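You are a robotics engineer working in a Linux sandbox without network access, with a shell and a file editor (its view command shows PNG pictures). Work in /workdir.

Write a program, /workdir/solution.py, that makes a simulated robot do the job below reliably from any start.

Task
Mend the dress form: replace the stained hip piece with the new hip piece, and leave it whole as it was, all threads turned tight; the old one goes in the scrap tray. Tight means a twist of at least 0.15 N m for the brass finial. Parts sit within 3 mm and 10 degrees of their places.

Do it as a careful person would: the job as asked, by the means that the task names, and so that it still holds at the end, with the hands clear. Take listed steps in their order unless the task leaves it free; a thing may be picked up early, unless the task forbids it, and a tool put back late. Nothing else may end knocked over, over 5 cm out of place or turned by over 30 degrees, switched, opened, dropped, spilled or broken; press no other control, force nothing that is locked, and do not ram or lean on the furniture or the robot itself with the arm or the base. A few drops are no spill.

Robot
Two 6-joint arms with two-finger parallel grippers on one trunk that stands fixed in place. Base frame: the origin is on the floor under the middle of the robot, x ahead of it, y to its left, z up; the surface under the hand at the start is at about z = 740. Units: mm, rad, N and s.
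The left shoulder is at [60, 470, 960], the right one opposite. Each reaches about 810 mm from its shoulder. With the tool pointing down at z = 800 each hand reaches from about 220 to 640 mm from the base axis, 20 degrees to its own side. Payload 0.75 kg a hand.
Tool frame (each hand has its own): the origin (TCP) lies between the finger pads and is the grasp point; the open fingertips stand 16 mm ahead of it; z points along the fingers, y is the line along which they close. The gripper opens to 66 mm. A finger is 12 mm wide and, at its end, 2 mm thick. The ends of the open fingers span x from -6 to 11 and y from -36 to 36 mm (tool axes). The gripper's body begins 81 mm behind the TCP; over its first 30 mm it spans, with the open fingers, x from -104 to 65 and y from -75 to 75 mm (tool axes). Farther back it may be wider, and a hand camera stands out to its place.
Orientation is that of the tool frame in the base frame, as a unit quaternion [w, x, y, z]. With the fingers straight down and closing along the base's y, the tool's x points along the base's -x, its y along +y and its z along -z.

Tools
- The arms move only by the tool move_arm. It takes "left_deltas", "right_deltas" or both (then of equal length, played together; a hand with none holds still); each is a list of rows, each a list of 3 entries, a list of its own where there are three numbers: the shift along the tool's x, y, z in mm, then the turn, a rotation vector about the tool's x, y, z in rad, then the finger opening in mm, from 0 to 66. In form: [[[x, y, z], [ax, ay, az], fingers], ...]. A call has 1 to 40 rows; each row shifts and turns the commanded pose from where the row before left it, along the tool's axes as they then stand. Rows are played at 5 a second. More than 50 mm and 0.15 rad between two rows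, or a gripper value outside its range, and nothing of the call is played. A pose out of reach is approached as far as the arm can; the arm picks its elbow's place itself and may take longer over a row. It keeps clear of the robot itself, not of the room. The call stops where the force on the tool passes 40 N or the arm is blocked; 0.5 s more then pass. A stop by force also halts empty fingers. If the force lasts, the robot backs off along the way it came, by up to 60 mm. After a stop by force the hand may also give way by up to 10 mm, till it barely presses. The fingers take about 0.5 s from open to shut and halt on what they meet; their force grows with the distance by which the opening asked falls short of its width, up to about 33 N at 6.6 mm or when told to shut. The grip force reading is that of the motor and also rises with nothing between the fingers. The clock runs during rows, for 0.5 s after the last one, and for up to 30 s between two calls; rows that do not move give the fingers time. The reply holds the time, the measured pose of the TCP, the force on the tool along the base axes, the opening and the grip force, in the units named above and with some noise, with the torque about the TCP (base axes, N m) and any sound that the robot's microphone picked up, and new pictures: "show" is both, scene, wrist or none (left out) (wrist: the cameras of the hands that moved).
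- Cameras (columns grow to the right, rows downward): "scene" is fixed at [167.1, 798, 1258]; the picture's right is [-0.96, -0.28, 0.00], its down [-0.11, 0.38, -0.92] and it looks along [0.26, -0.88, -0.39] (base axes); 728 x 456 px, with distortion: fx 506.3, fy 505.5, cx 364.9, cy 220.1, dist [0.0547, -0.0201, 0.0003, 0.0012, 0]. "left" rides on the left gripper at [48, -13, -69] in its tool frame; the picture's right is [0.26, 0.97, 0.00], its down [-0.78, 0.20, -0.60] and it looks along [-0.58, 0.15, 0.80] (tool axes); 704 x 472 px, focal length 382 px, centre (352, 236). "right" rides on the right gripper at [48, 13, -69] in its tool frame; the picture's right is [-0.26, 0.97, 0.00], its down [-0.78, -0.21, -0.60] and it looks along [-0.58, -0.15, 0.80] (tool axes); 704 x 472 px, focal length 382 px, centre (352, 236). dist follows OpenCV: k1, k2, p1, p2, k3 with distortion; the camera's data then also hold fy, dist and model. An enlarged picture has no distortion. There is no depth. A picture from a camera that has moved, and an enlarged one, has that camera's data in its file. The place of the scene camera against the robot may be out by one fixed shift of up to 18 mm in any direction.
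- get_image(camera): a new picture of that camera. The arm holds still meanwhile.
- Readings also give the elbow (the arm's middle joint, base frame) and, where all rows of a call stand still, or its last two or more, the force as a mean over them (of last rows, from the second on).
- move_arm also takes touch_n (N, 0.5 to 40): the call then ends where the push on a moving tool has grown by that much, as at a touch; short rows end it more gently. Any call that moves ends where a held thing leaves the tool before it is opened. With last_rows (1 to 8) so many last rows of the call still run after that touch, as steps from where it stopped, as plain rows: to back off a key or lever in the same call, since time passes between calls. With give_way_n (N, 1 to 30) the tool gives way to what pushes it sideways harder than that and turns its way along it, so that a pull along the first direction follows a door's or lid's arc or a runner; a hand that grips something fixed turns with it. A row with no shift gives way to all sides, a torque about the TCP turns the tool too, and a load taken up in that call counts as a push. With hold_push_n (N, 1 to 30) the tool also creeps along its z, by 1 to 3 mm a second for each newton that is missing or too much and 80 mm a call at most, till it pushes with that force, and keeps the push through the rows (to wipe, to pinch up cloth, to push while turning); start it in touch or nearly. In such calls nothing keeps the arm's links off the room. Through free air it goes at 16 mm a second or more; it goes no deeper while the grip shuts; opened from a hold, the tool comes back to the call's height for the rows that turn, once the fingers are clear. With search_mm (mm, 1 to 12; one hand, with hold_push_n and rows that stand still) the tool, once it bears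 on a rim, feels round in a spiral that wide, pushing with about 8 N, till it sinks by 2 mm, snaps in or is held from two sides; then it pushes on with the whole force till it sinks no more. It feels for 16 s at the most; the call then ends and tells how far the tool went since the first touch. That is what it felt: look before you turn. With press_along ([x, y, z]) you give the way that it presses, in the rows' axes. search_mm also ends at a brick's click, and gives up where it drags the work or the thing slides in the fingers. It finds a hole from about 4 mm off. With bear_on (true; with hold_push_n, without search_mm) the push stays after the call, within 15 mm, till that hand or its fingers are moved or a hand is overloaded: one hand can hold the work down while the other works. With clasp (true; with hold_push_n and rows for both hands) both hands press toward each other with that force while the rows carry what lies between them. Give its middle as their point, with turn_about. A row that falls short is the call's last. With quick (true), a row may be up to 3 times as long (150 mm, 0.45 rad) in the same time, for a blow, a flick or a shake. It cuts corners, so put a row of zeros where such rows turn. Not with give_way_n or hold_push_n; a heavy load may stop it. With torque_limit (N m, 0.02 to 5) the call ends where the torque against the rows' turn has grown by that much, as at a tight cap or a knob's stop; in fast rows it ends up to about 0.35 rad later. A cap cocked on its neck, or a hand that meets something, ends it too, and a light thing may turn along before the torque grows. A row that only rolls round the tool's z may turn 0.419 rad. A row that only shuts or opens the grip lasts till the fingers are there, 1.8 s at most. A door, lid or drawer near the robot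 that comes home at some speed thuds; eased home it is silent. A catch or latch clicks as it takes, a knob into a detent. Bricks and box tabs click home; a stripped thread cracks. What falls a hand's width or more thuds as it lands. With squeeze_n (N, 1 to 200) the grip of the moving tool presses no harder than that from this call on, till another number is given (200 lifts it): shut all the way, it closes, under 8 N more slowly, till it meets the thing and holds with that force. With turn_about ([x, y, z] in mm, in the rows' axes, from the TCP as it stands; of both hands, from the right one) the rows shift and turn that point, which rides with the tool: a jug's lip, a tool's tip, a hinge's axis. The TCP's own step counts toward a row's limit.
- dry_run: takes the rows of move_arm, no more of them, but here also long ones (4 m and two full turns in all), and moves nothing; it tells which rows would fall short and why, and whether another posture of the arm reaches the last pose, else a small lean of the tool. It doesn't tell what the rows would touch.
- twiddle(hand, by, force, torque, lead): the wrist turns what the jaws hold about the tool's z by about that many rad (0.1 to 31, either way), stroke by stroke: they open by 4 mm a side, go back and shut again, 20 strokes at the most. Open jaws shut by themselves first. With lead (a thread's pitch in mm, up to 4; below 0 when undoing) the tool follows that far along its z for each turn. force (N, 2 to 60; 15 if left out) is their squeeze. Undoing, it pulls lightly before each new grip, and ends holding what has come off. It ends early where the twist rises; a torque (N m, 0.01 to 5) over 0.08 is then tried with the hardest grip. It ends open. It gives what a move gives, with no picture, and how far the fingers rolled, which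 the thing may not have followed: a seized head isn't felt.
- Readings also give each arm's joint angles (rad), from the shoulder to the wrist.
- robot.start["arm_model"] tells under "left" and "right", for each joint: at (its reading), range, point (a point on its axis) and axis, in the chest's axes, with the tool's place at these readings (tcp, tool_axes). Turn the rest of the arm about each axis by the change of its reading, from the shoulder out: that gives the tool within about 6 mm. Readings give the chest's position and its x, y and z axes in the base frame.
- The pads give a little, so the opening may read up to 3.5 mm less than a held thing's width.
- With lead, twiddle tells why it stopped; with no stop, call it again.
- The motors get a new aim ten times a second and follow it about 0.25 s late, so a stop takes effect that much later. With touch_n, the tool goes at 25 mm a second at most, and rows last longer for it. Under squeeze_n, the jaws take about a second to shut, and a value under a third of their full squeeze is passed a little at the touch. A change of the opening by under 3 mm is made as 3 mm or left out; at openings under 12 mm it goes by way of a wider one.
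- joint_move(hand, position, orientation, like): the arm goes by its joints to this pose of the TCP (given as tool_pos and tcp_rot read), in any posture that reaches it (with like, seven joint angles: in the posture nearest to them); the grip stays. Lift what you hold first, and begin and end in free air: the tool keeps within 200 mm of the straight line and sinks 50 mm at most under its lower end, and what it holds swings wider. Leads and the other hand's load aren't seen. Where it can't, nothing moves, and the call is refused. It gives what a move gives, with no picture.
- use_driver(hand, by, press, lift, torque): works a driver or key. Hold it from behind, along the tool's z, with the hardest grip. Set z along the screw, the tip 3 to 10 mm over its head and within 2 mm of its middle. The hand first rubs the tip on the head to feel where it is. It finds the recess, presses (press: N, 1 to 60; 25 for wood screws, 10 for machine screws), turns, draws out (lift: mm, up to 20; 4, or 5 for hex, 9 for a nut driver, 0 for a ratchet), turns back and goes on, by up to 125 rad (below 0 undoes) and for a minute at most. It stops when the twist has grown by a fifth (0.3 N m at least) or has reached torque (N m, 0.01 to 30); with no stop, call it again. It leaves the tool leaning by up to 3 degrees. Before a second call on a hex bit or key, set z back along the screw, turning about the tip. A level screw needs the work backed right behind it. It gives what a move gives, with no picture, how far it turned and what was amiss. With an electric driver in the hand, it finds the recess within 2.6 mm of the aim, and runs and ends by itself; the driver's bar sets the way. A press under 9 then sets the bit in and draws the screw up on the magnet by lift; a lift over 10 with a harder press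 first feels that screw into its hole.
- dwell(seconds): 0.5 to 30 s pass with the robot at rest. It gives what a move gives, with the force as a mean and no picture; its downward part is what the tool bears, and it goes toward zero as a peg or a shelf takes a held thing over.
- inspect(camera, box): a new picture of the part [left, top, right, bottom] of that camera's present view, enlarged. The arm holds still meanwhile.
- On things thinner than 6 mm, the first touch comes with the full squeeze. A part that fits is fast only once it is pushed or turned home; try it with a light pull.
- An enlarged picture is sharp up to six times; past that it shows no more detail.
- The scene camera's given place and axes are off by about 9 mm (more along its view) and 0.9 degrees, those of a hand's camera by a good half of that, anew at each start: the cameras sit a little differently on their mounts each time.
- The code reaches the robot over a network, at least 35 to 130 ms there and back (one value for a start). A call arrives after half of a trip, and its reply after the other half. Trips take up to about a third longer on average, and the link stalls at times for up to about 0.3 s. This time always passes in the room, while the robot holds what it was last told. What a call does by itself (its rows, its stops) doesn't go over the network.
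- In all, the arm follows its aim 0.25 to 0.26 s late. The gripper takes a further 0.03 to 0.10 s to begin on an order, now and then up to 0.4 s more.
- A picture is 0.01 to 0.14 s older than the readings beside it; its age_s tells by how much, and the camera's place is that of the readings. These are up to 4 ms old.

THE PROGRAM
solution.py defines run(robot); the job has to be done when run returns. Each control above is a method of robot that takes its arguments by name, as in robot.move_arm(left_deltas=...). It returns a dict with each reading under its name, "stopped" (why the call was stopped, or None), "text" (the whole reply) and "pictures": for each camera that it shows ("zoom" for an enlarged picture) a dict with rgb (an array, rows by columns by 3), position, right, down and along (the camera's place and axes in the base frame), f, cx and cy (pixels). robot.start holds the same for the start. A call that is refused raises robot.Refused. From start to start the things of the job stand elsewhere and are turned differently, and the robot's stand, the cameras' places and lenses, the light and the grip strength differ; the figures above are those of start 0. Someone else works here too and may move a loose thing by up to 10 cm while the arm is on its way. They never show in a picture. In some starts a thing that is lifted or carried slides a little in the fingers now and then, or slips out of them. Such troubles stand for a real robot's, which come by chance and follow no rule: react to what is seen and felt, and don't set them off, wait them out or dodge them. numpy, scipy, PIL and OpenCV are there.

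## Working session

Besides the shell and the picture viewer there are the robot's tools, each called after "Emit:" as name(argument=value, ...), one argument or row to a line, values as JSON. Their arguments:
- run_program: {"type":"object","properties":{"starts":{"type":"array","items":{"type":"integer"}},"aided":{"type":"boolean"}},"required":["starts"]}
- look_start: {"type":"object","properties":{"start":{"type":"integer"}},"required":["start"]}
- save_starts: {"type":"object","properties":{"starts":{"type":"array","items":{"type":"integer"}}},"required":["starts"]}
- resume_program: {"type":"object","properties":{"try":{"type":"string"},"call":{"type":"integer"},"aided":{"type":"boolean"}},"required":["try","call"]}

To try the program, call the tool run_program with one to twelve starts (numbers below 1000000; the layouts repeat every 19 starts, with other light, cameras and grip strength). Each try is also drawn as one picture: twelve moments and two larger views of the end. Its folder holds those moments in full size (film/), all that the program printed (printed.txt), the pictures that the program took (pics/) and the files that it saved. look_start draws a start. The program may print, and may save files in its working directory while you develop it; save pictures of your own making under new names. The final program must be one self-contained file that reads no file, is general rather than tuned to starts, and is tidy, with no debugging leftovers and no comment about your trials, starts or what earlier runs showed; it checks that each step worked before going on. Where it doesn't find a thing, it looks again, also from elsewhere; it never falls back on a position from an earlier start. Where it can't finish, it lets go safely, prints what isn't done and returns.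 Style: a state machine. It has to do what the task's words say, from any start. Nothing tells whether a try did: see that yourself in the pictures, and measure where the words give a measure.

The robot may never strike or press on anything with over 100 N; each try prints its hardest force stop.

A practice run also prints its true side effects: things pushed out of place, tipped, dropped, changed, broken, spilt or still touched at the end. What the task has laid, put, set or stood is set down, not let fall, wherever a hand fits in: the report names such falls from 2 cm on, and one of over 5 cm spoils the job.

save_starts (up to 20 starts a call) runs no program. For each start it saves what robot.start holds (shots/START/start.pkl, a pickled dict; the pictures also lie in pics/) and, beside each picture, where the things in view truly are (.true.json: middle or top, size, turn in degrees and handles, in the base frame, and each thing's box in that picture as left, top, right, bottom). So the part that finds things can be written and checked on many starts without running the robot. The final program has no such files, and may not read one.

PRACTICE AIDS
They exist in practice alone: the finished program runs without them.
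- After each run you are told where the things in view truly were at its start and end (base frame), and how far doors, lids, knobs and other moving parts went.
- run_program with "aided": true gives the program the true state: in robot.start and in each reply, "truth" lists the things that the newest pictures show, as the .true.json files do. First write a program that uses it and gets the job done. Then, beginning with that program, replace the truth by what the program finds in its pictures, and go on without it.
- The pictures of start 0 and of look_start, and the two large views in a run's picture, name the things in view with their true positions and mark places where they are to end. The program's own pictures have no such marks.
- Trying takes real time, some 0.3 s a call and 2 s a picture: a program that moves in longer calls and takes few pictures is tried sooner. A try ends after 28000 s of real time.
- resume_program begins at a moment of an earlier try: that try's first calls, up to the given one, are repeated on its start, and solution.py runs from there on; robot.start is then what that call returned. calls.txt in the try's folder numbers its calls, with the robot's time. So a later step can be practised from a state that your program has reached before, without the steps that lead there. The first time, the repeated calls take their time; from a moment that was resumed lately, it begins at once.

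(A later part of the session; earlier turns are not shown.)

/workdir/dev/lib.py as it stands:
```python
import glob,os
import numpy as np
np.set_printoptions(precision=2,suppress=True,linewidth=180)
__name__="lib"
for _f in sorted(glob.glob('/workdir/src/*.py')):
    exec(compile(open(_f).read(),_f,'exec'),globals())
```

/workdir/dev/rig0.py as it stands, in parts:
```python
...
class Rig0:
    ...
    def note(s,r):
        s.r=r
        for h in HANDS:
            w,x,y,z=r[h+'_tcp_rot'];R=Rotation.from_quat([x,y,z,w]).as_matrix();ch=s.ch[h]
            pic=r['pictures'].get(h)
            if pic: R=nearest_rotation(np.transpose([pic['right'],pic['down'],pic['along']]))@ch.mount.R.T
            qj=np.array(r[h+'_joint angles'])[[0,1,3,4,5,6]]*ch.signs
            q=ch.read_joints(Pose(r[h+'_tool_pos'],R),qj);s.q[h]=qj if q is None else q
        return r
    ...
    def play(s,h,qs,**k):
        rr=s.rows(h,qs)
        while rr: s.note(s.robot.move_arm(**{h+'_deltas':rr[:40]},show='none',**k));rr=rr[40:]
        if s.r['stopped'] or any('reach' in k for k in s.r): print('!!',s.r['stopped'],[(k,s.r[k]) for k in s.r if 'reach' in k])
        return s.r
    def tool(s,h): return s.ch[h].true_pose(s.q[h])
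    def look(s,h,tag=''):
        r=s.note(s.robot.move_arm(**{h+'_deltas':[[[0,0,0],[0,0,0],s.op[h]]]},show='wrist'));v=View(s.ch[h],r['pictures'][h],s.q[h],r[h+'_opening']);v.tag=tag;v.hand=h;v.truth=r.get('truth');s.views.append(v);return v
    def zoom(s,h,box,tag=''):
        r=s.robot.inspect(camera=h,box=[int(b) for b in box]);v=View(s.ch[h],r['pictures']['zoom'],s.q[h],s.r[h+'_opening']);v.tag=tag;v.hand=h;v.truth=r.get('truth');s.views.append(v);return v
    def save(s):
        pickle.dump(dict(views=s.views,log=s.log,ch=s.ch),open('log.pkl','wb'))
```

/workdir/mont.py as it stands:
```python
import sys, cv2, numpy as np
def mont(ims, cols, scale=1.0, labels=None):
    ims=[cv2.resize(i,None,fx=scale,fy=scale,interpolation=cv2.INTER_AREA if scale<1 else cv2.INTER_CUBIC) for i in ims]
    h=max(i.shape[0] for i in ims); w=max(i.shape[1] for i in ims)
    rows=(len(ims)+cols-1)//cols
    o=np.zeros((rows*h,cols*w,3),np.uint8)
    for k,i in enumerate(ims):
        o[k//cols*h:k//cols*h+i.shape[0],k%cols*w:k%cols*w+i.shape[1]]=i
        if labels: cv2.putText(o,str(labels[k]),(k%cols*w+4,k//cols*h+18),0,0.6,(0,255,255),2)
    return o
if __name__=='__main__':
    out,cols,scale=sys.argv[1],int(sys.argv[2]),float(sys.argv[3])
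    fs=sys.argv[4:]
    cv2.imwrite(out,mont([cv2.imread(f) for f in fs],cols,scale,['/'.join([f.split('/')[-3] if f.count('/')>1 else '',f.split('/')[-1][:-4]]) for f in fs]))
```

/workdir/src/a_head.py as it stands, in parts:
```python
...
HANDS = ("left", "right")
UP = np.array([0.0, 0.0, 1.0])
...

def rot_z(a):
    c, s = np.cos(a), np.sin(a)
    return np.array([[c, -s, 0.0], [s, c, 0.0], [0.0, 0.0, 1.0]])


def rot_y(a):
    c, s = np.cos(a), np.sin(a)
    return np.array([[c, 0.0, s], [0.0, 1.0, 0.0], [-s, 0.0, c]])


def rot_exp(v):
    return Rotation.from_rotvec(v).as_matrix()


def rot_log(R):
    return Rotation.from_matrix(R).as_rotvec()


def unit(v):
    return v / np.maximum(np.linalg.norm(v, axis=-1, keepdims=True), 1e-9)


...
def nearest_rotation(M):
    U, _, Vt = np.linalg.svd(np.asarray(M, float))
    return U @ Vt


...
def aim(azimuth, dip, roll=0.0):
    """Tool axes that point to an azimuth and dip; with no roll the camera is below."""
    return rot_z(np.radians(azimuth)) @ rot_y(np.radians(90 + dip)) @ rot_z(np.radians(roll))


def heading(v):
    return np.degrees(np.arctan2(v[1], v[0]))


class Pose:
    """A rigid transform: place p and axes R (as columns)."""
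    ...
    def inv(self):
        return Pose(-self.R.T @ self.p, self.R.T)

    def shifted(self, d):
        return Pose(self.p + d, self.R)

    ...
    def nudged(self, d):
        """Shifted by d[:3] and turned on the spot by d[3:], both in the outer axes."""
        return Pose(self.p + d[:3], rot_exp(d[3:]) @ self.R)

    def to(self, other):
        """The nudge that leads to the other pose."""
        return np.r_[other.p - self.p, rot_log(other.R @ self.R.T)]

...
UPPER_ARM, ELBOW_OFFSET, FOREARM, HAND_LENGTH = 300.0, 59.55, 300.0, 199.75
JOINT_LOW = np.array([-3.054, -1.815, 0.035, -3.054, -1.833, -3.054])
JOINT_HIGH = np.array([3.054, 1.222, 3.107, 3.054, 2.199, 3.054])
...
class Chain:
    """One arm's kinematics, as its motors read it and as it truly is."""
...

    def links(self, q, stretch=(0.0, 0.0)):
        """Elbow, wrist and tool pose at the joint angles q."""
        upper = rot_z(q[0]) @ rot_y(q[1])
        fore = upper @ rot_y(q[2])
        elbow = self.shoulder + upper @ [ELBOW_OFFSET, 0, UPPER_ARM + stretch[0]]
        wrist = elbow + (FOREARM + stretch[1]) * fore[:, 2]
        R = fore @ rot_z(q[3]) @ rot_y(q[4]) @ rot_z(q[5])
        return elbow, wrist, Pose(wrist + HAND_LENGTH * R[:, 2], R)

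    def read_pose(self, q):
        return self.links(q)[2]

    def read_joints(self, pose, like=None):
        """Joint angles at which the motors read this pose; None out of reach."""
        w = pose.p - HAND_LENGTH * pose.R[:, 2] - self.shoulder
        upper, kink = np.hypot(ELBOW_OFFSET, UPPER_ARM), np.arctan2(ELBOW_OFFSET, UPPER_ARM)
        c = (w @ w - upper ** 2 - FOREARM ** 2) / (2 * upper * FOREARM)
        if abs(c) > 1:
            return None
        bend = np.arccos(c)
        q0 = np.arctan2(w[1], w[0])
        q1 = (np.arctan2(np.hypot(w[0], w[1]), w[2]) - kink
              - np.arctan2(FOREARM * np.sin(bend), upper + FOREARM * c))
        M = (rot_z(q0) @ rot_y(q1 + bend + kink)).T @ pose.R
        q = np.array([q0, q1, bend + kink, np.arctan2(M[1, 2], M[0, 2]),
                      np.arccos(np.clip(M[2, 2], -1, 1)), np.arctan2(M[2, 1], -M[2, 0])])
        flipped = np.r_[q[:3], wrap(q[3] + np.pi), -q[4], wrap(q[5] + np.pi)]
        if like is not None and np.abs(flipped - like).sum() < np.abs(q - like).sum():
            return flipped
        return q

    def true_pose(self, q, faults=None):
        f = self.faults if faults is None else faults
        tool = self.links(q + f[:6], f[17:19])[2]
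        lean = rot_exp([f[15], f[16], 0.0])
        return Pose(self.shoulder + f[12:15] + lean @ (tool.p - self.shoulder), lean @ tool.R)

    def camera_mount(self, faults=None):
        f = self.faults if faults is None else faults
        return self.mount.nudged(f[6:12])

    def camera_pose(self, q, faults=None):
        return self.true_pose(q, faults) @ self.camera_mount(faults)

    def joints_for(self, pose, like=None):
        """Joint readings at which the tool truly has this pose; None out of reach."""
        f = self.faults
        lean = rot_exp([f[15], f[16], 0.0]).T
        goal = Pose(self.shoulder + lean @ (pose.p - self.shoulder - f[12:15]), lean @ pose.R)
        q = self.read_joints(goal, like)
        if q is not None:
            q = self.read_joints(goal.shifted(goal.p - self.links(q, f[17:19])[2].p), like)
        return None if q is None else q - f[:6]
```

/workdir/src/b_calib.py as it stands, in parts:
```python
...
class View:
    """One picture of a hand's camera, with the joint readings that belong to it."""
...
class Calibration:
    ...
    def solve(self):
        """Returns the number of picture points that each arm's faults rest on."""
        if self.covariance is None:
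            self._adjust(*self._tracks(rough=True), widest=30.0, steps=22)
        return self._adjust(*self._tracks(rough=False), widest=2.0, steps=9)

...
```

View /workdir/v/a.jpg

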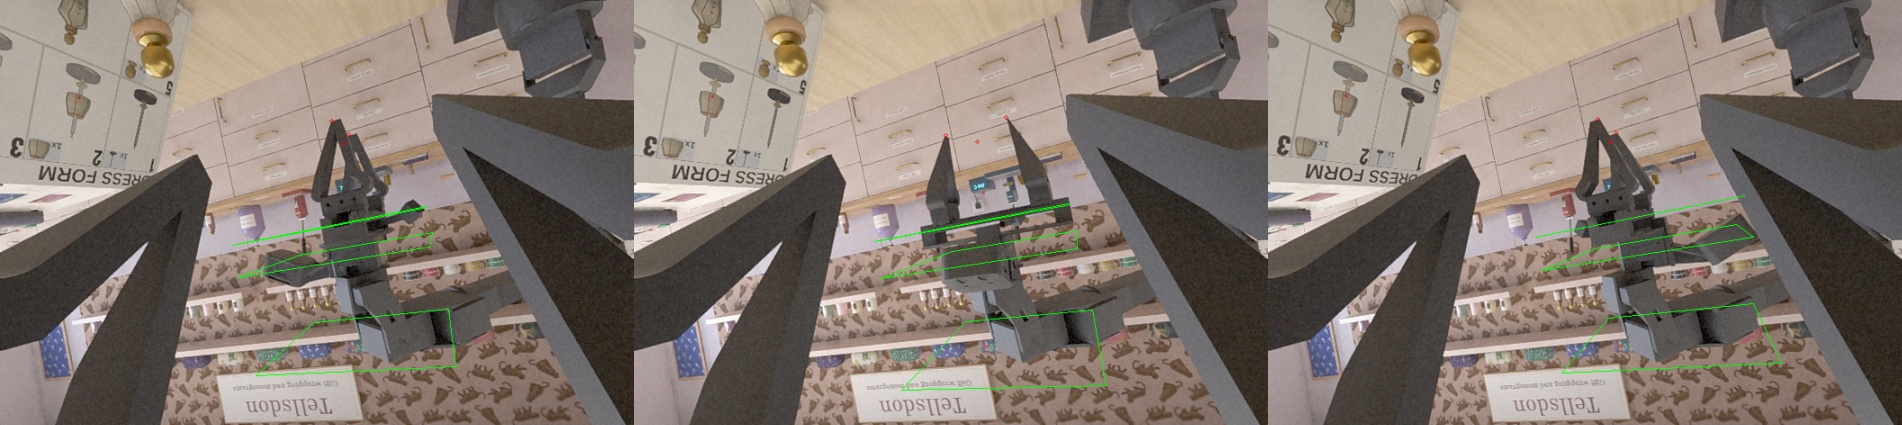

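```bash
cd /workdir
cat >> dev/rig0.py <<'E'
def gtorque(ch,q):
    e,w,t=ch.links(q);out=np.zeros(6);ax1=rot_z(q[0])[:,1];f=unit(w-e);ax4=(rot_z(q[0])@rot_y(q[1]+q[2])@rot_z(q[3]))[:,1]
    ms=[(0.8,(ch.shoulder+e)/2),(0.9,e+171*f),(0.9,w+85*t.R[:,2])]
    T=lambda o,a,k:sum(a@np.cross(c-o,[0,0,-9.81e-3*m]) for m,c in ms[k:])
    return np.array([0,T(ch.shoulder,ax1,0),T(e,ax1,1),T(w,f,2),T(w,ax4,2),0])
def sag(ch,q): return gtorque(ch,q)*[0,2.2,2.8,8,6,0]*1e-3
def band(ch,q): return (np.array([5.5,3.5,7,2.6,2,4])+np.abs(gtorque(ch,q))*[0,1,0,0,0,0])*1e-3
def look_pose(ch,eye,target,pix=(0,-0.15),roll=0):
    d=rot_z(np.radians(roll))@ch.camera_mount().R@unit(np.array([pix[0],pix[1],1.]));w=unit(np.subtract(target,eye))
    dip=np.arcsin(np.clip(-w[2]/np.hypot(d[0],d[2]),-1,1))-np.arctan2(d[0],d[2])
    e=rot_y(np.pi/2+dip)@d;R=aim(heading(w)-heading(e),np.degrees(dip),roll)
    return Pose(np.array(eye)-R@ch.camera_mount().p,R)
class Rig1(Rig0):
    def __init__(s,*a):
        Rig0.__init__(s,*a);s.bias={h:np.zeros(6) for h in HANDS};s.dirn={h:np.zeros(6) for h in HANDS}
    def resync(s,h): s.cmd[h]=s.q[h]-sag(s.ch[h],s.q[h]);s.bias[h]=np.zeros(6)
    def c(s,h,q,d): return q-sag(s.ch[h],q)-s.bias[h]+d*band(s.ch[h],q)
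    def go(s,h,P):
        q=s.ch[h].joints_for(P,s.q[h]);assert q is not None,'unreachable'
        d=np.clip((q-s.q[h])/0.01,-1,1);s.play(h,[s.c(h,q,d*.7)]*2)
        print('go',h,s.tool(h).to(P)[:3])
    def glide(s,h,P,step=5,**k):
        A=s.tool(h);D=A.to(P);n=int(max(1,np.ceil(np.linalg.norm(D[:3])/step),np.ceil(np.linalg.norm(D[3:])/(step*.01))));q0=s.q[h];path=[]
        for i in range(1,n+1):
            q=s.ch[h].joints_for(A.nudged(D*i/n),q0);assert q is not None,'unreachable';d=np.clip((q-q0)*n/0.003,-1,1);path.append(s.c(h,q,d));q0=q
        s.play(h,path,**k);e=s.tool(h).to(P);print('glide',h,e[:3],np.degrees(e[3:]),s.r[h+'_force'],s.r['time_s'])
        if s.r['stopped']: s.resync(h)
    def settle(s,h,P,tol=.5,n=6):
        qg=s.ch[h].joints_for(P,s.q[h]);push=np.zeros(6)
        for i in range(n):
            e=s.tool(h).to(P);print('  settle',e[:3],np.degrees(e[3:]),(qg-s.q[h])*1e3,(s.cmd[h]-s.c(h,s.q[h],0))*1e3)
            if np.linalg.norm(e[:3])<tol and np.linalg.norm(e[3:])<.008: break
            err=qg-s.q[h];d=np.clip(err/(np.array([.7,.7,.7,2,1.5,3])*1e-3),-1,1);d=np.where(abs(d)<1,0,d)
            s.play(h,[s.c(h,qg,d*.8)])
            s.bias[h]+=0.6*(s.q[h]-qg)*abs(d)
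    def grip(s,h,op,n=1,**k):
        s.op[h]=op;s.note(s.robot.move_arm(**{h+'_deltas':[[[0,0,0],[0,0,0],op]]*n},show='none',**k));print('grip',h,s.r[h+'_opening'],s.r[h+'_grasp_force'])
    def zoom_at(s,h,X,size,tag=''):
        cam=s.ch[h].camera_pose(s.q[h]);x=cam.inv()(X);c=382*x[:2]/x[2]+[352,236];r=382*size/x[2]/2
        b=np.r_[c-[r*1.49,r],c+[r*1.49,r]];return s.zoom(h,np.clip(b,0,[704,472,704,472]),tag)
    def peek(s,h,X,az,dist,dz=0,tag='',**k):
        eye=np.array(X)-dist*rot_z(np.radians(az))[:,0]+[0,0,dz];s.go(h,look_pose(s.ch[h],eye,X,**k));return s.look(h,tag)
    def truth(s,*names):
        for t in s.r.get('truth',[]):
            if not names or any(n in t['name'] for n in names): print('   T',t['name'],t.get('centre'),t['yaw'],t.get('tilt'))
def show(r): print({k:v for k,v in r.items() if k not in('text','pictures','truth') and not any(x in k for x in('chest','elbow','joint'))})
E
cat > solution.py <<'E'
import sys; sys.path.insert(0,'/workdir/dev')
from rig0 import *
def run(robot):
    g=Rig1(robot,pickle.load(open('/workdir/dev/faults0.pkl','rb')))
    try: job(robot,g)
    finally: g.save()
def job(robot,g):
    F=np.array([465,86,0.])
    g.go('right',Pose([300,-300,1100],aim(40,60)))
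    for h,az in (('right',70),('right',25),('left',-20),('left',-60),('left',-100)):
        g.peek(h,F+[0,0,870],az,260,40,tag='form')
        g.zoom_at(h,F+[0,0,905],115,'bust');g.zoom_at(h,F+[0,0,800],135,'hip');g.zoom_at(h,F+[0,0,960],55,'finial')
        if az==25: g.go('right',Pose([350,-200,950],aim(70,30)))
    g.go('left',Pose([420,250,1050],aim(-60,60)))
    R=aim(-43,86)
    g.go('left',Pose(F+[0,0,1010],aim(-43,75)));g.look('left','above')
    g.op['left']=50
    g.glide('left',Pose(F+[0,0,975],R));g.settle('left',Pose(F+[0,0,975],R))
    g.peek('right',F+[0,0,960],60,200,10,tag='obs');g.zoom_at('right',F+[0,0,965],70,'open')
    g.grip('left',0,squeeze_n=20);g.zoom_at('right',F+[0,0,965],70,'shut');g.look('left','shut');g.truth()
    for i in range(3):
        r=g.note(robot.twiddle(hand='left',by=-3.14,force=30,lead=-1.5));show(r);print(g.tool('left').p)
        g.look('right');g.truth();g.zoom_at('right',F+[0,0,965],70,'tw')
E
```

```text
(no output)
```

Emit:
run_program(
  starts=[0],
  aided=true,
)

```text
start 0: the program ran to its end; ended at 117 s after 53 calls; force stops 0; side effects: form neck is still touched; form finial is still touched; picture: runs/007_start0/film.png
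truly, at the start (base frame, mm): dress form stand middle [465.0, 86.0, 851.0], turned -110.0 degrees; new hip piece middle [253.0, 279.0, 783.0], turned -70.0 degrees; bust piece middle [463.0, 86.0, 894.0], turned -110.0 degrees; oak neck ring middle [465.0, 86.0, 943.0], turned -110.0 degrees; brass finial middle [465.0, 86.0, 964.0], turned -110.0 degrees; stained hip piece middle [465.0, 86.0, 819.0], turned -110.0 degrees; form scrap top [357.0, -320.0, 744.0], turned -91.0 degrees; spare part board middle [293.0, 277.0, 746.0], turned -68.0 degrees; scrap tray middle [357.0, -320.0, 757.0], turned -91.0 degrees
truly, at the end (base frame, mm): dress form stand middle [462.0, 85.0, 851.0], turned -104.0 degrees; new hip piece middle [253.0, 279.0, 783.0], turned -70.0 degrees; bust piece middle [460.0, 85.0, 894.0], turned -103.0 degrees; oak neck ring middle [461.0, 83.0, 943.0], turned -82.0 degrees; brass finial middle [462.0, 85.0, 965.0], turned -148.0 degrees; stained hip piece middle [462.0, 85.0, 819.0], turned -104.0 degrees; form scrap top [357.0, -320.0, 744.0], turned -91.0 degrees; dress form leaflet middle [669.0, 122.0, 873.0], turned -92.0 degrees; spare part board middle [293.0, 277.0, 746.0], turned -68.0 degrees; scrap tray middle [357.0, -320.0, 757.0], turned -91.0 degrees
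 [464.0, 84.0, 943.0] -104.0 0
   T brass finial [462.0, 85.0, 964.0] 44.0 0
   T stained hip piece [461.0, 85.0, 819.0] -104.0 0
   T form scrap None -91.0 None
   T dress form leaflet [669.0, 122.0, 873.0] -92.0 0
   T spare part board [293.0, 277.0, 746.0] -68.0 0
   T scrap tray [357.0, -320.0, 757.0] -91.0 0
{'stopped': None, 'time_s': 95.8, 'left_tool_pos': [456.1, 86.7, 961.4], 'left_tcp_rot': [0.021, 0.675, 0.736, -0.054], 'left_force': [2.1, -1.8, 1.1], 'left_mean force': [2.31, -2.25, 0.93], 'left_wrist_torque': [0.04, 0.07, -0.02], 'left_opening': 57.4, 'left_grasp_force': 0.2, 'right_tool_pos': [414.4, -19.1, 976.9], 'right_tcp_rot': [0.425, -0.483, 0.718, 0.265], 'right_force': [-0.3, 0.3, -0.4], 'right_mean force': [-0.19, -0.07, -0.06], 'right_wrist_torque': [-0.03, 0.02, 0.0], 'right_opening': 66.0, 'right_grasp_force': 0.1, 'fingers rolled': -3.142, 'strokes': 3}
[457.92  84.67 961.  ]
   T dress form stand [462.0, 85.0, 851.0] -104.0 0
   T new hip piece [253.0, 279.0, 783.0] -70.0 0
   T bust piece [459.0, 85.0, 894.0] -104.0 0
   T oak neck ring [460.0, 85.0, 943.0] -99.0 0
   T brass finial [462.0, 85.0, 965.0] -146.0 0
   T stained hip piece [461.0, 85.0, 819.0] -104.0 0
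   T form scrap None -91.0 None
   T dress form leaflet [669.0, 122.0, 873.0] -92.0 0
   T spare part board [293.0, 277.0, 746.0] -68.0 0
   T scrap tray [357.0, -320.0, 757.0] -91.0 0
{'stopped': 'the grip shut on nothing', 'time_s': 116.1, 'left_tool_pos': [455.7, 90.7, 965.5], 'left_tcp_rot': [0.045, 0.976, -0.213, -0.019], 'left_force': [-3.9, 4.9, -1.1], 'left_mean force': [-4.08, 5.9, -1.17], 'left_wrist_torque': [0.26, -0.02, 0.04], 'left_opening': 24.6, 'left_grasp_force': 33.3, 'right_tool_pos': [414.5, -19.1, 976.8], 'right_tcp_rot': [0.425, -0.483, 0.718, 0.266], 'right_force': [1.0, -0.1, 0.3], 'right_mean force': [-0.18, -0.14, 0.24], 'right_wrist_torque': [0.01, -0.02, 0.0], 'right_opening': 66.0, 'right_grasp_force': 0.0, 'fingers rolled': 0.0, 'strokes': 0}
[457.56  88.67 965.16]
   T dress form stand [462.0, 85.0, 851.0] -104.0 0
   T new hip piece [253.0, 279.0, 783.0] -70.0 0
   T bust piece [460.0, 85.0, 894.0] -103.0 0
   T oak neck ring [461.0, 83.0, 943.0] -82.0 2
   T brass finial [462.0, 85.0, 965.0] -148.0 0
   T stained hip piece [462.0, 85.0, 819.0] -104.0 0
   T form scrap None -91.0 None
   T dress form leaflet [669.0, 122.0, 873.0] -92.0 0
   T spare part board [293.0, 277.0, 746.0] -68.0 0
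   T scrap tray [357.0, -320.0, 757.0] -91.0 0
```

```bash
cd /workdir; grep -v '^   T' runs/007_start0/printed.txt | cut -c1-420 | head -32; cat > dev/sv.py <<'E'
import sys; sys.path.insert(0,'/workdir/dev');sys.path.insert(0,'/workdir')
from lib import *
import pickle
from mont import mont
D=pickle.load(open(sys.argv[1]+'/log.pkl','rb'));V=D['views']
sel=[i for i,v in enumerate(V) if v.tag in sys.argv[4:] or str(i) in sys.argv[4:] or len(sys.argv)==4]
cv2.imwrite('v/a.jpg',mont([V[i].rgb[::-1,::-1,::-1].copy() for i in sel],int(sys.argv[2]),float(sys.argv[3]),[f'{i} {V[i].tag}' for i in sel]))
E
python3 dev/sv.py runs/007_start0 3 0.75 1 2 3 9 10 11 open shut tw
```

```text
go right [ 0.81  0.58 -3.56]
go right [-0.17  0.39 -6.34]
go right [ 0.85 -0.96 -7.21]
go right [-1.39 -0.38 -4.66]
go left [-0.9   0.21 -2.78]
go left [ 0.75  0.39 -3.34]
go left [-0.25 -0.5  -4.84]
go left [-1.37 -0.78 -2.83]
!! None [('left hand out of reach, approached as far as the arm can', 'row 7 (row 7: joint 4, 6 at its end (1 is at the shoulder); short by 4.0 mm and 0.122 rad)')]
go left [ 0.78 -4.41 -6.01]
glide left [ 0.43 -2.66 -4.98] [ 2.81 -1.9  -6.81] [-4.0, 3.6, -2.3] 40.3
  settle [ 0.43 -2.66 -4.98] [ 2.81 -1.9  -6.81] [-21.38  25.07 -30.29  51.17 -16.66 102.74] [-26.88  37.85 -37.26  54.07 -18.71 106.74]
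  settle [ 0.42 -3.05 -6.21] [ 2.6  -1.81 -6.72] [-20.6   23.77 -23.59  47.52  -9.63 102.01] [-12.64  19.7  -15.02  21.37  -5.5   44.  ]
  settle [ 1.62  0.3  -4.39] [ 2.14 -1.51 -4.83] [-11.96  13.23 -10.25  39.92  -4.63  76.9 ] [-9.18 15.57 -9.69 18.29 -3.49 33.96]
!! None [('left hand out of reach, approached as far as the arm can', 'row 1 (row 1: joint 4, 6 at its end (1 is at the shoulder); short by 3.0 mm and 0.052 rad)')]
  settle [ 1.52  0.5  -3.8 ] [ 1.99 -1.57 -4.84] [-11.42   9.    -4.4   38.86  -0.44  77.63] [-8.97 13.91 -7.35 17.85 -1.8  34.25]
!! None [('left hand out of reach, approached as far as the arm can', 'row 1 (row 1: joint 4, 6 at its end (1 is at the shoulder); short by 3.0 mm and 0.052 rad)')]
  settle [ 1.82  0.9  -3.78] [ 2.1  -1.62 -4.69] [-11.22   9.65  -5.73  40.82  -1.85  75.35] [-8.89 14.16 -7.88 18.65 -1.88 33.34]
!! None [('left hand out of reach, approached as far as the arm can', 'row 1 (row 1: joint 4, 6 at its end (1 is at the shoulder); short by 3.0 mm and 0.052 rad)')]
  settle [ 2.43  2.12 -4.37] [ 1.9  -1.78 -4.51] [-8.76  0.89 12.43 40.54 11.95 75.12] [-7.9  10.72 -0.65 18.53  3.17 33.25]
!! None [('left hand out of reach, approached as far as the arm can', 'row 1 (row 1: joint 4, 6 at its end (1 is at the shoulder); short by 6.0 mm and 0.052 rad)')]
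go right [ 1.38  0.54 -6.4 ]
grip left 24.1 18.1
{'stopped': None, 'time_s': 68.7, 'left_tool_pos': [458.4, 92.2, 973.8], 'left_tcp_rot': [0.052, 0.872, -0.486, 0.011], 'left_force': [-2.4, 1.3, -1.3], 'left_mean force': [-2.65, 2.04, -1.15], 'left_wrist_torque': [-0.05, -0.01, 0.03], 'left_opening': 37.8, 'left_grasp_force': 0.0, 'right_tool_pos': [414.2, -19.1, 976.9], 'right_tcp_rot': [0.425, -0.484, 0.717, 0.265], 'right_force': [-0.5, -1.0, -1.1], 'right_mean 
[460.26  90.18 973.54]
{'stopped': None, 'time_s': 95.8, 'left_tool_pos': [456.1, 86.7, 961.4], 'left_tcp_rot': [0.021, 0.675, 0.736, -0.054], 'left_force': [2.1, -1.8, 1.1], 'left_mean force': [2.31, -2.25, 0.93], 'left_wrist_torque': [0.04, 0.07, -0.02], 'left_opening': 57.4, 'left_grasp_force': 0.2, 'right_tool_pos': [414.4, -19.1, 976.9], 'right_tcp_rot': [0.425, -0.483, 0.718, 0.265], 'right_force': [-0.3, 0.3, -0.4], 'right_mean forc
[457.92  84.67 961.  ]
{'stopped': 'the grip shut on nothing', 'time_s': 116.1, 'left_tool_pos': [455.7, 90.7, 965.5], 'left_tcp_rot': [0.045, 0.976, -0.213, -0.019], 'left_force': [-3.9, 4.9, -1.1], 'left_mean force': [-4.08, 5.9, -1.17], 'left_wrist_torque': [0.26, -0.02, 0.04], 'left_opening': 24.6, 'left_grasp_force': 33.3, 'right_tool_pos': [414.5, -19.1, 976.8], 'right_tcp_rot': [0.425, -0.483, 0.718, 0.266], 'right_force': [1.0, -0.
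[457.56  88.67 965.16]
```

View /workdir/v/a.jpg

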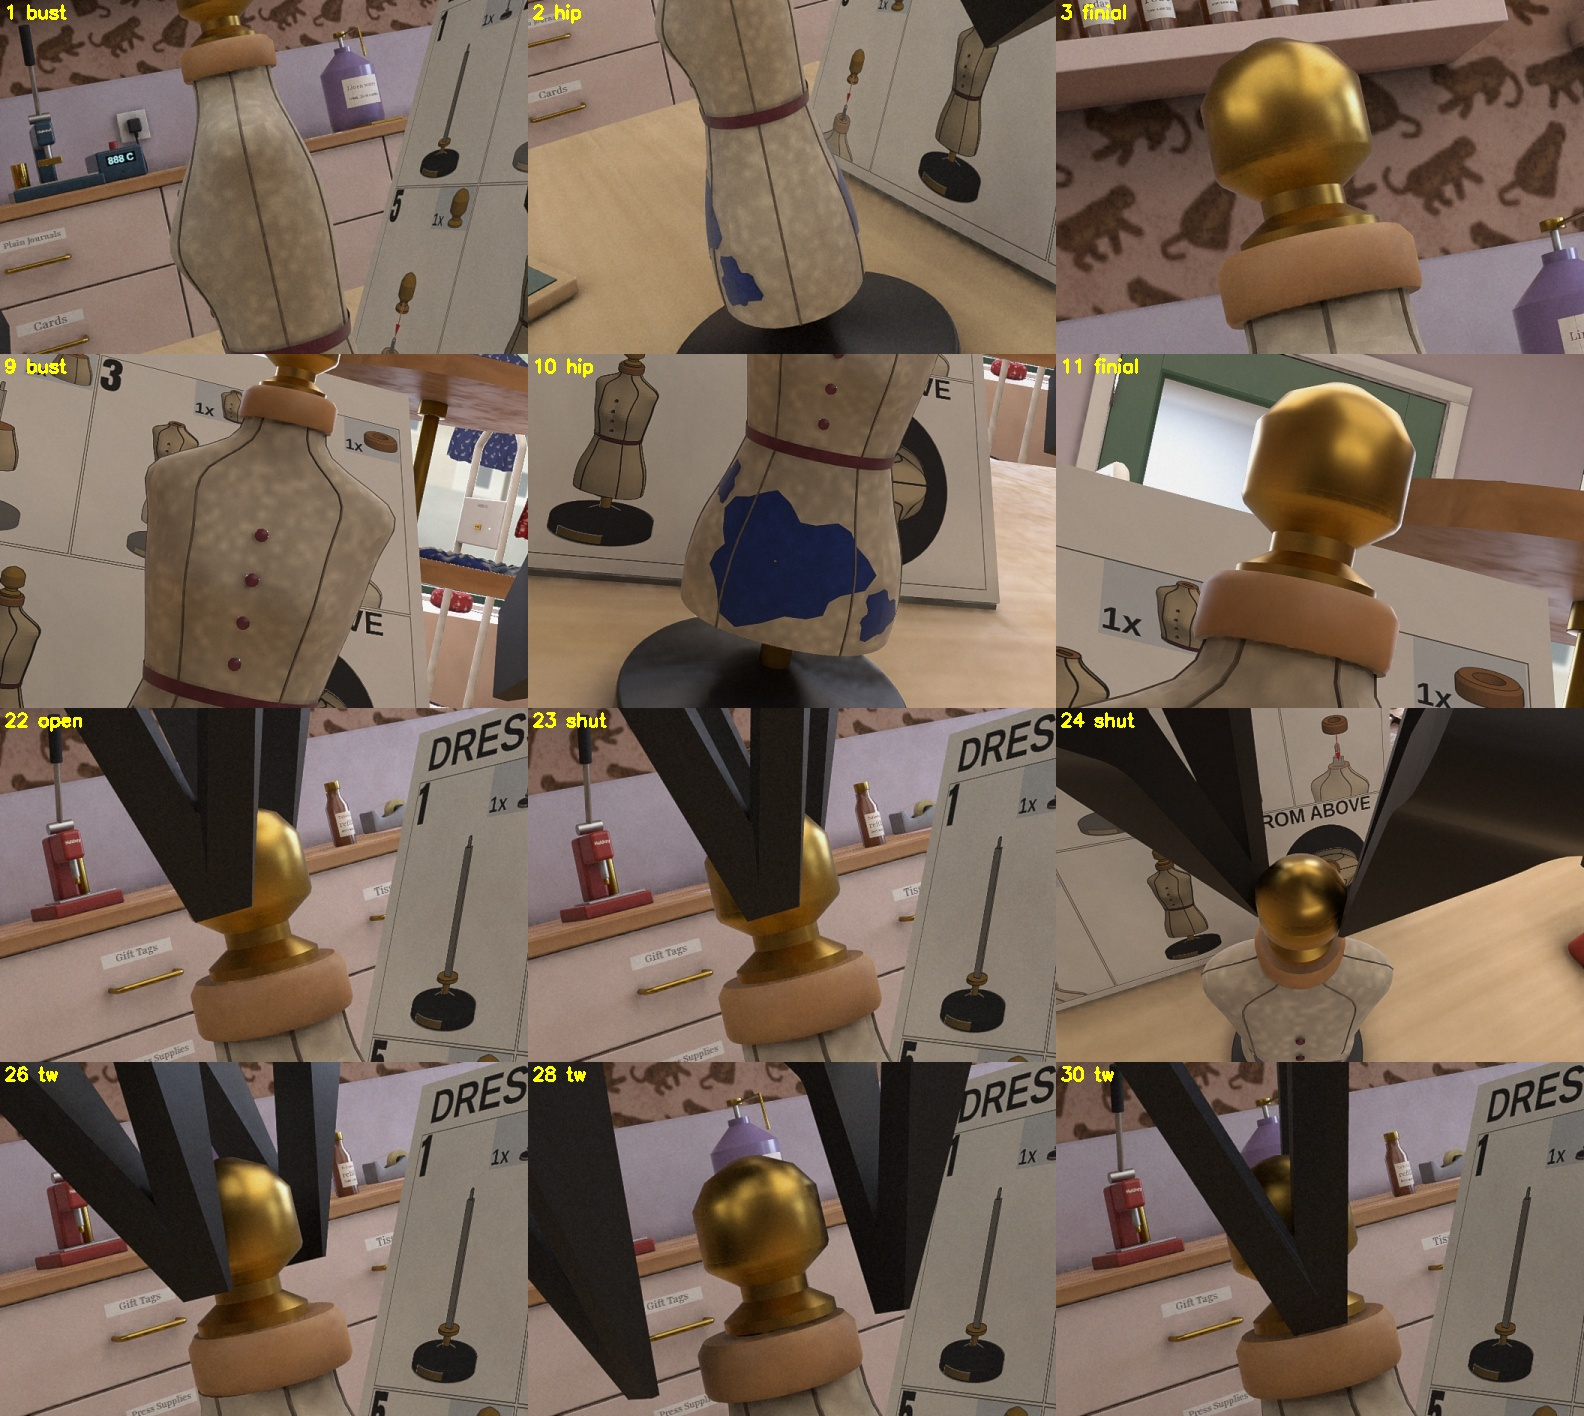

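```bash
cd /workdir
python3 - <<'E'
s=open('src/a_head.py').read()
a=s.index('def rot_z');b=s.index('def rot_exp')
s=s[:a]+'''def rot_axis(a, i, j):
    R = np.zeros(np.shape(a) + (3, 3))
    R[..., i, i] = R[..., j, j] = np.cos(a)
    R[..., j, i] = np.sin(a)
    R[..., i, j] = -R[..., j, i]
    R[..., 3 - i - j, 3 - i - j] = 1.0
    return R


def rot_z(a):
    return rot_axis(a, 0, 1)


def rot_y(a):
    return rot_axis(a, 2, 0)


'''+s[b:]
a=s.index('    def links(');b=s.index('    def true_pose')
s=s[:a]+'''    def links(self, q, stretch=(0.0, 0.0)):
        """Elbow, wrist, tool point and tool axes for one or many sets of joint angles."""
        q = np.moveaxis(q, -1, 0)
        upper = rot_z(q[0]) @ rot_y(q[1])
        fore = upper @ rot_y(q[2])
        elbow = self.shoulder + upper @ [ELBOW_OFFSET, 0, UPPER_ARM + stretch[0]]
        wrist = elbow + (FOREARM + stretch[1]) * fore[..., 2]
        R = fore @ rot_z(q[3]) @ rot_y(q[4]) @ rot_z(q[5])
        return elbow, wrist, wrist + HAND_LENGTH * R[..., 2], R

    def read_pose(self, q):
        return Pose(*self.links(q)[2:])

    def read_joints(self, pose, like):
        """Joint angles for a pose, with the wrist turned as in like; None out of reach."""
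        w = pose.p - HAND_LENGTH * pose.R[:, 2] - self.shoulder
        upper, kink = np.hypot(ELBOW_OFFSET, UPPER_ARM), np.arctan2(ELBOW_OFFSET, UPPER_ARM)
        c = (w @ w - upper ** 2 - FOREARM ** 2) / (2 * upper * FOREARM)
        if abs(c) > 1:
            return None
        bend = np.arccos(c)
        q0 = np.arctan2(w[1], w[0])
        q1 = (np.arctan2(np.hypot(w[0], w[1]), w[2]) - kink
              - np.arctan2(FOREARM * np.sin(bend), upper + FOREARM * c))
        M = (rot_z(q0) @ rot_y(q1 + bend + kink)).T @ pose.R
        s = 1.0 if like[4] >= 0 else -1.0
        return np.array([q0, q1, bend + kink, np.arctan2(s * M[1, 2], s * M[0, 2]),
                         s * np.arccos(np.clip(M[2, 2], -1, 1)), np.arctan2(s * M[2, 1], -s * M[2, 0])])

'''+s[b:]
s=s.replace("tool = self.links(q + f[:6], f[17:19])[2]","tool = Pose(*self.links(q + f[:6], f[17:19])[2:])")
a=s.index('    def joints_for')
s=s[:a]+'''    def joints_for(self, pose, like):
        """Joint readings at which the tool truly has this pose; None out of reach."""
        f = self.faults
        lean = rot_exp([f[15], f[16], 0.0]).T
        goal = Pose(self.shoulder + lean @ (pose.p - self.shoulder - f[12:15]), lean @ pose.R)
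        like = like + f[:6]
        q = self.read_joints(goal, like)
        if q is not None:
            q = self.read_joints(goal.shifted(goal.p - self.links(q, f[17:19])[2]), like)
        return None if q is None else q - f[:6]

    def jacobian(self, q):
        """Shift and turn of the tool for a turn of each joint."""
        elbow, wrist, tool, R = self.links(q)
        across = rot_z(q[0])[:, 1]
        bend = (rot_z(q[0]) @ rot_y(q[1] + q[2]) @ rot_z(q[3]))[:, 1]
        axes = np.array([UP, across, across, unit(wrist - elbow), bend, R[:, 2]])
        pivots = np.array([self.shoulder, self.shoulder, elbow, wrist, wrist, wrist])
        return np.c_[np.cross(axes, tool - pivots), axes].T

    def weight_torques(self, q):
        """Rough torque of the arm's own weight on each joint, in N m."""
        elbow, wrist, tool, _ = self.links(q)
        J = self.jacobian(q)
        masses = [(7.8, (self.shoulder + elbow) / 2, 2), (8.8, elbow + 0.57 * (wrist - elbow), 3),
                  (8.8, wrist + 0.43 * (tool - wrist), 6)]
        return sum(-1e-3 * weight * (J[2] + np.cross(J[3:].T, at - tool)[:, 2]) * (np.arange(6) < carried_by)
                   for weight, at, carried_by in masses)

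    def sag(self, q):
        """How far each joint hangs beyond its command."""
        return self.weight_torques(q) * [0.0, 0.0022, 0.0028, 0.008, 0.006, 0.0]

    def stiction(self, q):
        """How far each joint trails a command that moves."""
        return (np.array([0.0055, 0.0035, 0.007, 0.0026, 0.002, 0.004])
                + np.abs(self.weight_torques(q)) * [0.0, 0.001, 0.0, 0.0, 0.0, 0.0])
'''
open('src/a_head.py','w').write(s)
E
cat > src/d_arm.py <<'E'


# ------------------------------------------------------------------- arms

class Trouble(Exception):
    """A step did not work out."""


OPEN = 66.0
STILL = ([0.0, 0.0, 0.0], [0.0, 0.0, 0.0])


class Arm:
    """Moves one arm by its joints, making up for sag and friction."""

    def __init__(self, rig, hand):
        self.rig, self.hand = rig, hand
        self.chain = Chain(hand, rig.robot.start)
        self.jaws = OPEN
        self.read(rig.robot.start)
        self.command = self.q - self.chain.sag(self.q)

    @property
    def tool(self):
        return self.chain.true_pose(self.q)

    def read(self, reply):
        chain, hand = self.chain, self.hand
        coarse = np.delete(reply[hand + "_joint angles"], 2) * chain.signs
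        picture = reply["pictures"].get(hand)
        if picture:
            R = nearest_rotation(np.transpose([picture[k] for k in ("right", "down", "along")])) @ chain.mount.R.T
        else:
            R = Rotation.from_quat(np.roll(reply[hand + "_tcp_rot"], -1)).as_matrix()
        noise = np.array([0.1] * 3 + [0.0003 if picture else 0.0007] * 3)
        J = chain.jacobian(coarse) / noise[:, None]
        miss = chain.read_pose(coarse).to(Pose(reply[hand + "_tool_pos"], R)) / noise
        self.q = coarse + np.linalg.solve(J.T @ J + np.eye(6) / 0.0007 ** 2, J.T @ miss)
        self.opening = reply[hand + "_opening"]
        self.force = np.array(reply.get(hand + "_mean force", reply[hand + "_force"]))
        self.torque = np.array(reply[hand + "_wrist_torque"])

    def aims(self, path, lead=1.0):
        """Commands under which the joints follow the path."""
        way = np.diff([self.q, *path], axis=0)
        moving = np.clip(way * len(path) / 0.004, -1, 1)
        return [q - self.chain.sag(q) + lead * m * self.chain.stiction(q) for q, m in zip(path, moving)]

    def rows(self, aims):
        rows = []
        for goal in aims:
            count = int(np.abs(goal - self.command).max() / 0.4) + 1
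            while True:
                poses = [self.chain.read_pose(q) for q in np.linspace(self.command, goal, count + 1)]
                steps = [(a.R.T @ (b.p - a.p), rot_log(a.R.T @ b.R)) for a, b in zip(poses, poses[1:])]
                if all(np.linalg.norm(shift) < 48 and np.linalg.norm(turn) < 0.145 for shift, turn in steps):
                    break
                count += 1
            rows += [[shift.tolist(), turn.tolist(), self.jaws] for shift, turn in steps]
            self.command = goal
        return rows

    def trust_reading(self, moved=np.zeros(6), share=1.0):
        """Corrects the reckoned command by the reading, after a move through free air."""
        trail = 0.8 * np.clip(moved / 0.01, -1, 1) * self.chain.stiction(self.q)
        self.command = self.command + share * (self.q - self.chain.sag(self.q) + trail - self.command)

    def play(self, aims, show="none", **options):
        """Plays commands; returns why the call ended early, or None."""
        return self.rig.play({self: self.rows(aims)}, show, **options)

    def follow(self, path, free=True, show="none", **options):
        before = self.q if len(path) < 4 else path[-4]
        stopped = self.play(self.aims(path), show, **options)
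        if free and not stopped:
            moved = path[-1] - before
            self.trust_reading(moved, 0.7 * np.clip(np.abs(moved) / 0.015, 0, 1))
        return stopped

    def line(self, goal, step, start=None):
        """Joint path along a straight line of the tool, in steps of about so many mm."""
        here = self.tool if start is None else start
        way = here.to(goal)
        count = int(max(np.linalg.norm(way[:3]), 150 * np.linalg.norm(way[3:])) / step) + 1
        path = trace(self.chain, [here.nudged(way * k / count) for k in range(1, count + 1)], self.q)
        if path is None:
            raise Trouble(f"the {self.hand} arm can't follow its line")
        return path

    def glide(self, goal, step=6.0, **options):
        return self.follow(self.line(goal, step), **options)

    def settle(self, goal, within=0.6, tries=5):
        """Creeps onto a pose in free air; returns the distance that is left."""
        wanted = self.line(goal, 1e3)[-1]
        levers = np.linalg.norm(self.chain.jacobian(wanted) * np.repeat([1, 90], 3)[:, None], axis=0)
        for _ in range(tries):
            miss = self.tool.to(goal)
            if np.linalg.norm(miss[:3]) < within and np.linalg.norm(miss[3:]) < 0.018 * within:
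                break
            way = wanted - self.q
            push = np.sign(way) * (np.abs(way) * levers > 0.45 * within)
            target = wanted - self.chain.sag(wanted) + 0.8 * push * self.chain.stiction(wanted)
            if self.play([target]):
                break
            self.command = self.command + 0.6 * np.abs(push) * (self.q - wanted)
        return np.linalg.norm(self.tool.p - goal.p)

    def set_jaws(self, opening, **options):
        self.jaws = float(opening)
        return self.rig.play({self: [[*STILL, self.jaws]]}, "none", **options)

    def look(self):
        self.rig.play({self: [[*STILL, self.jaws]]}, "wrist")
        return self.view(self.rig.reply["pictures"][self.hand])

    def view(self, picture):
        return View(self.chain, picture, self.q, self.opening)

    def close_up(self, point, height):
        """An enlarged picture that spans so many mm round a point."""
        plain = self.rig.robot.start["pictures"][self.hand]
        size = np.array(plain["rgb"].shape[1::-1], float)
        x = self.chain.camera_pose(self.q).inv()(point)
        half = size / 2 * np.clip(plain["f"] * height / max(x[2], 1.0) / size[1], 1 / 6, 0.98)
        middle = np.clip(plain["f"] * x[:2] / max(x[2], 1.0) + size / 2, half, size - half)
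        box = [int(round(edge)) for edge in np.r_[middle - half, middle + half]]
        return self.view(self.rig.robot.inspect(camera=self.hand, box=box)["pictures"]["zoom"])


class Rig:
    """Both arms and the link to the robot."""

    def __init__(self, robot):
        self.robot, self.reply = robot, robot.start
        self.arms = [Arm(self, hand) for hand in HANDS]

    def other(self, arm):
        return self.arms[1 - self.arms.index(arm)]

    def note(self, reply):
        self.reply = reply
        for arm in self.arms:
            arm.read(reply)

    def play(self, rows, show, **options):
        """Plays rows of one or both arms; returns why that ended early, or None."""
        count = max(len(r) for r in rows.values())
        rows = {arm: r + [[*STILL, arm.jaws]] * (count - len(r)) for arm, r in rows.items()}
        for first in range(0, count, 40):
            deltas = {arm.hand + "_deltas": r[first:first + 40] for arm, r in rows.items()}
            self.note(self.robot.move_arm(show=show if first + 40 >= count else "none", **deltas, **options))
            stopped = self.reply["stopped"] or next(
                (f"{key}: {value}" for key, value in self.reply.items() if "out of reach" in key), None)
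            if stopped:
                for arm in rows:
                    arm.trust_reading()
                return stopped
        return None
E
cat > src/c_plan.py <<'E'


# ------------------------------------------------------- clearance and paths

def within_limits(q, margin=0.06):
    return bool((q > JOINT_LOW + margin).all() and (q < JOINT_HIGH - margin).all() and q[2] > 0.36)


def trace(chain, poses, like, margin=0.02):
    """Joint path through poses that lie close together; None where there is none."""
    path, first = [], True
    for pose in poses:
        q = chain.joints_for(pose, like)
        if q is None or not within_limits(q, margin) or not first and np.abs(q - like).max() > 1.0:
            return None
        path.append(q)
        like, first = q, False
    return path


def eased(a, b, chain, pace=1.0):
    """Steps from a to b in joint space that start and end gently."""
    _, _, p, R = chain.links(np.linspace(a, b, 9))
    shift = np.linalg.norm(np.diff(p, axis=0), axis=1).max() / 40
    turn = np.linalg.norm(rot_log(R[1:] @ R[:-1].transpose(0, 2, 1)), axis=1).max() / 0.13
    count = int(max(8 * shift, 8 * turn, np.abs(b - a).max() / 0.25) / pace) + 1
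    speeds = np.r_[0.5, np.ones(count - 1), 0.45, 0.15] if count > 1 else np.array([0.75, 0.25])
    return list(a + np.outer(np.cumsum(speeds) / speeds.sum(), b - a))
E
cat > dev/x.py <<'E'
"helpers for experiments"
from lib import *
import pickle
def setup(robot,faults=None):
    g=Rig(robot);g.views=[];g.log=[]
    if faults:
        for a in g.arms: a.chain.faults=faults[a.hand]
    return g
def save(g): pickle.dump(dict(views=g.views,log=g.log,ch={a.hand:a.chain for a in g.arms}),open('log.pkl','wb'))
def keep(g,v,tag): v.tag=tag;v.truth=g.reply.get('truth');g.views.append(v);return v
def look_pose(ch,eye,target,pix=(0,-0.15),roll=0):
    d=rot_z(np.radians(roll))@ch.camera_mount().R@unit(np.array([pix[0],pix[1],1.]));w=unit(np.subtract(target,eye))
    dip=np.arcsin(np.clip(-w[2]/np.hypot(d[0],d[2]),-1,1))-np.arctan2(d[0],d[2])
    e=rot_y(np.pi/2+dip)@d;R=aim(heading(w)-heading(e),np.degrees(dip),roll)
    return Pose(np.array(eye)-R@ch.camera_mount().p,R)
def go(a,P,br=None):
    qs=[a.chain.joints_for(P,np.array([0,0,0,0,s,0])) for s in ((1,-1) if br is None else (br,))]
    qs=[q for q in qs if q is not None and within_limits(q)];q=min(qs,key=lambda q:abs(q[3]))
    st=a.follow(eased(a.q,q,a.chain));print('go',a.hand,q,a.tool.to(P)[:3],(a.q-q)*1e3,st,a.rig.reply['time_s'])
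def gl(a,P,step=6,**k):
    st=a.glide(P,step,**k);e=a.tool.to(P);print('glide',a.hand,e[:3],np.degrees(e[3:]),'F',a.force,st,a.rig.reply['time_s'])
def se(a,P,**k):
    t=a.rig.reply['time_s'];a.settle(P,**k);e=a.tool.to(P);print('settle',a.hand,e[:3],np.degrees(e[3:]),round(a.rig.reply['time_s']-t,1))
def peek(a,X,az,dist,dz=0,**k):
    go(a,look_pose(a.chain,np.array(X)-dist*rot_z(np.radians(az))[:,0]+[0,0,dz],X,**k))
def truth(g,*names):
    print('   T',*[f"{t['name'][:9]} {t.get('centre')} {t['yaw']} {t.get('tilt')};" for t in g.reply.get('truth',[]) if any(n in t['name'] for n in names)])
E
cat > solution.py <<'E'
import sys; sys.path.insert(0,'/workdir/dev')
from x import *
def run(robot):
    g=setup(robot,pickle.load(open('/workdir/dev/faults0.pkl','rb')))
    try: job(robot,g)
    finally: save(g)
def job(robot,g):
    L,R=g.arms
    # map the platform with dry runs
    P0=R.chain.read_pose(R.command)
    for z in (790,820,850):
        A=Pose([400,-100,z],aim(0,90));d=P0.inv()@A
        rows=[[d.p.tolist(),rot_log(d.R).tolist(),66]]+[[[10,0,0],[0,0,0],66]]*35
        print(z,robot.dry_run(right_deltas=rows)['text'][:200])
    F=np.array([464.5,86,0.])
    peek(R,F+[0,0,960],60,200,10)
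    go(L,Pose(F+[0,0,1010],aim(-43,70)));L.set_jaws(40)
    def at(az,z): return Pose(F+[0,0,z],aim(az,70))
    z=972
    gl(L,at(-43,z));se(L,at(-43,z));keep(g,R.close_up(F+[0,0,965],70),'open')
    def swing(a0,a1,z0,z1,step=7,**k):
        n=int(abs(a1-a0)/step)+1
        p=trace(L.chain,[at(a0+(a1-a0)*i/n,z0+(z1-z0)*i/n) for i in range(1,n+1)],L.q)
        st=L.follow(p,**k);e=L.tool.to(at(a1,z1));print('swing',e[:3],np.degrees(e[3:]),'F',L.force,'T',L.torque,st,g.reply['time_s'])
    a0,a1=-43-70,-43+70
    swing(-43,a0,z,z);se(L,at(a0,z));keep(g,R.look(),'obs');truth(g,'stand','finial','ring')
    L.set_jaws(0,squeeze_n=25);print(L.opening)
    for i in range(8):
        swing(a0+3*i,a0+3*i+3,z,z,step=2,free=False);g.log.append((L.command.copy(),L.q.copy(),g.reply));truth(g,'stand','finial')
    for k in range(10):
        swing(a0+24 if k==0 else a0,a1,z,z+0.5,free=False);truth(g,'stand','finial','ring')
        L.set_jaws(36);z+=0.5
        if k%3==2: keep(g,R.close_up(F+[0,0,965],70),'tw')
        swing(a1,a0,z,z);se(L,at(a0,z),within=1);L.set_jaws(0)
E
```

```text
(no output)
```

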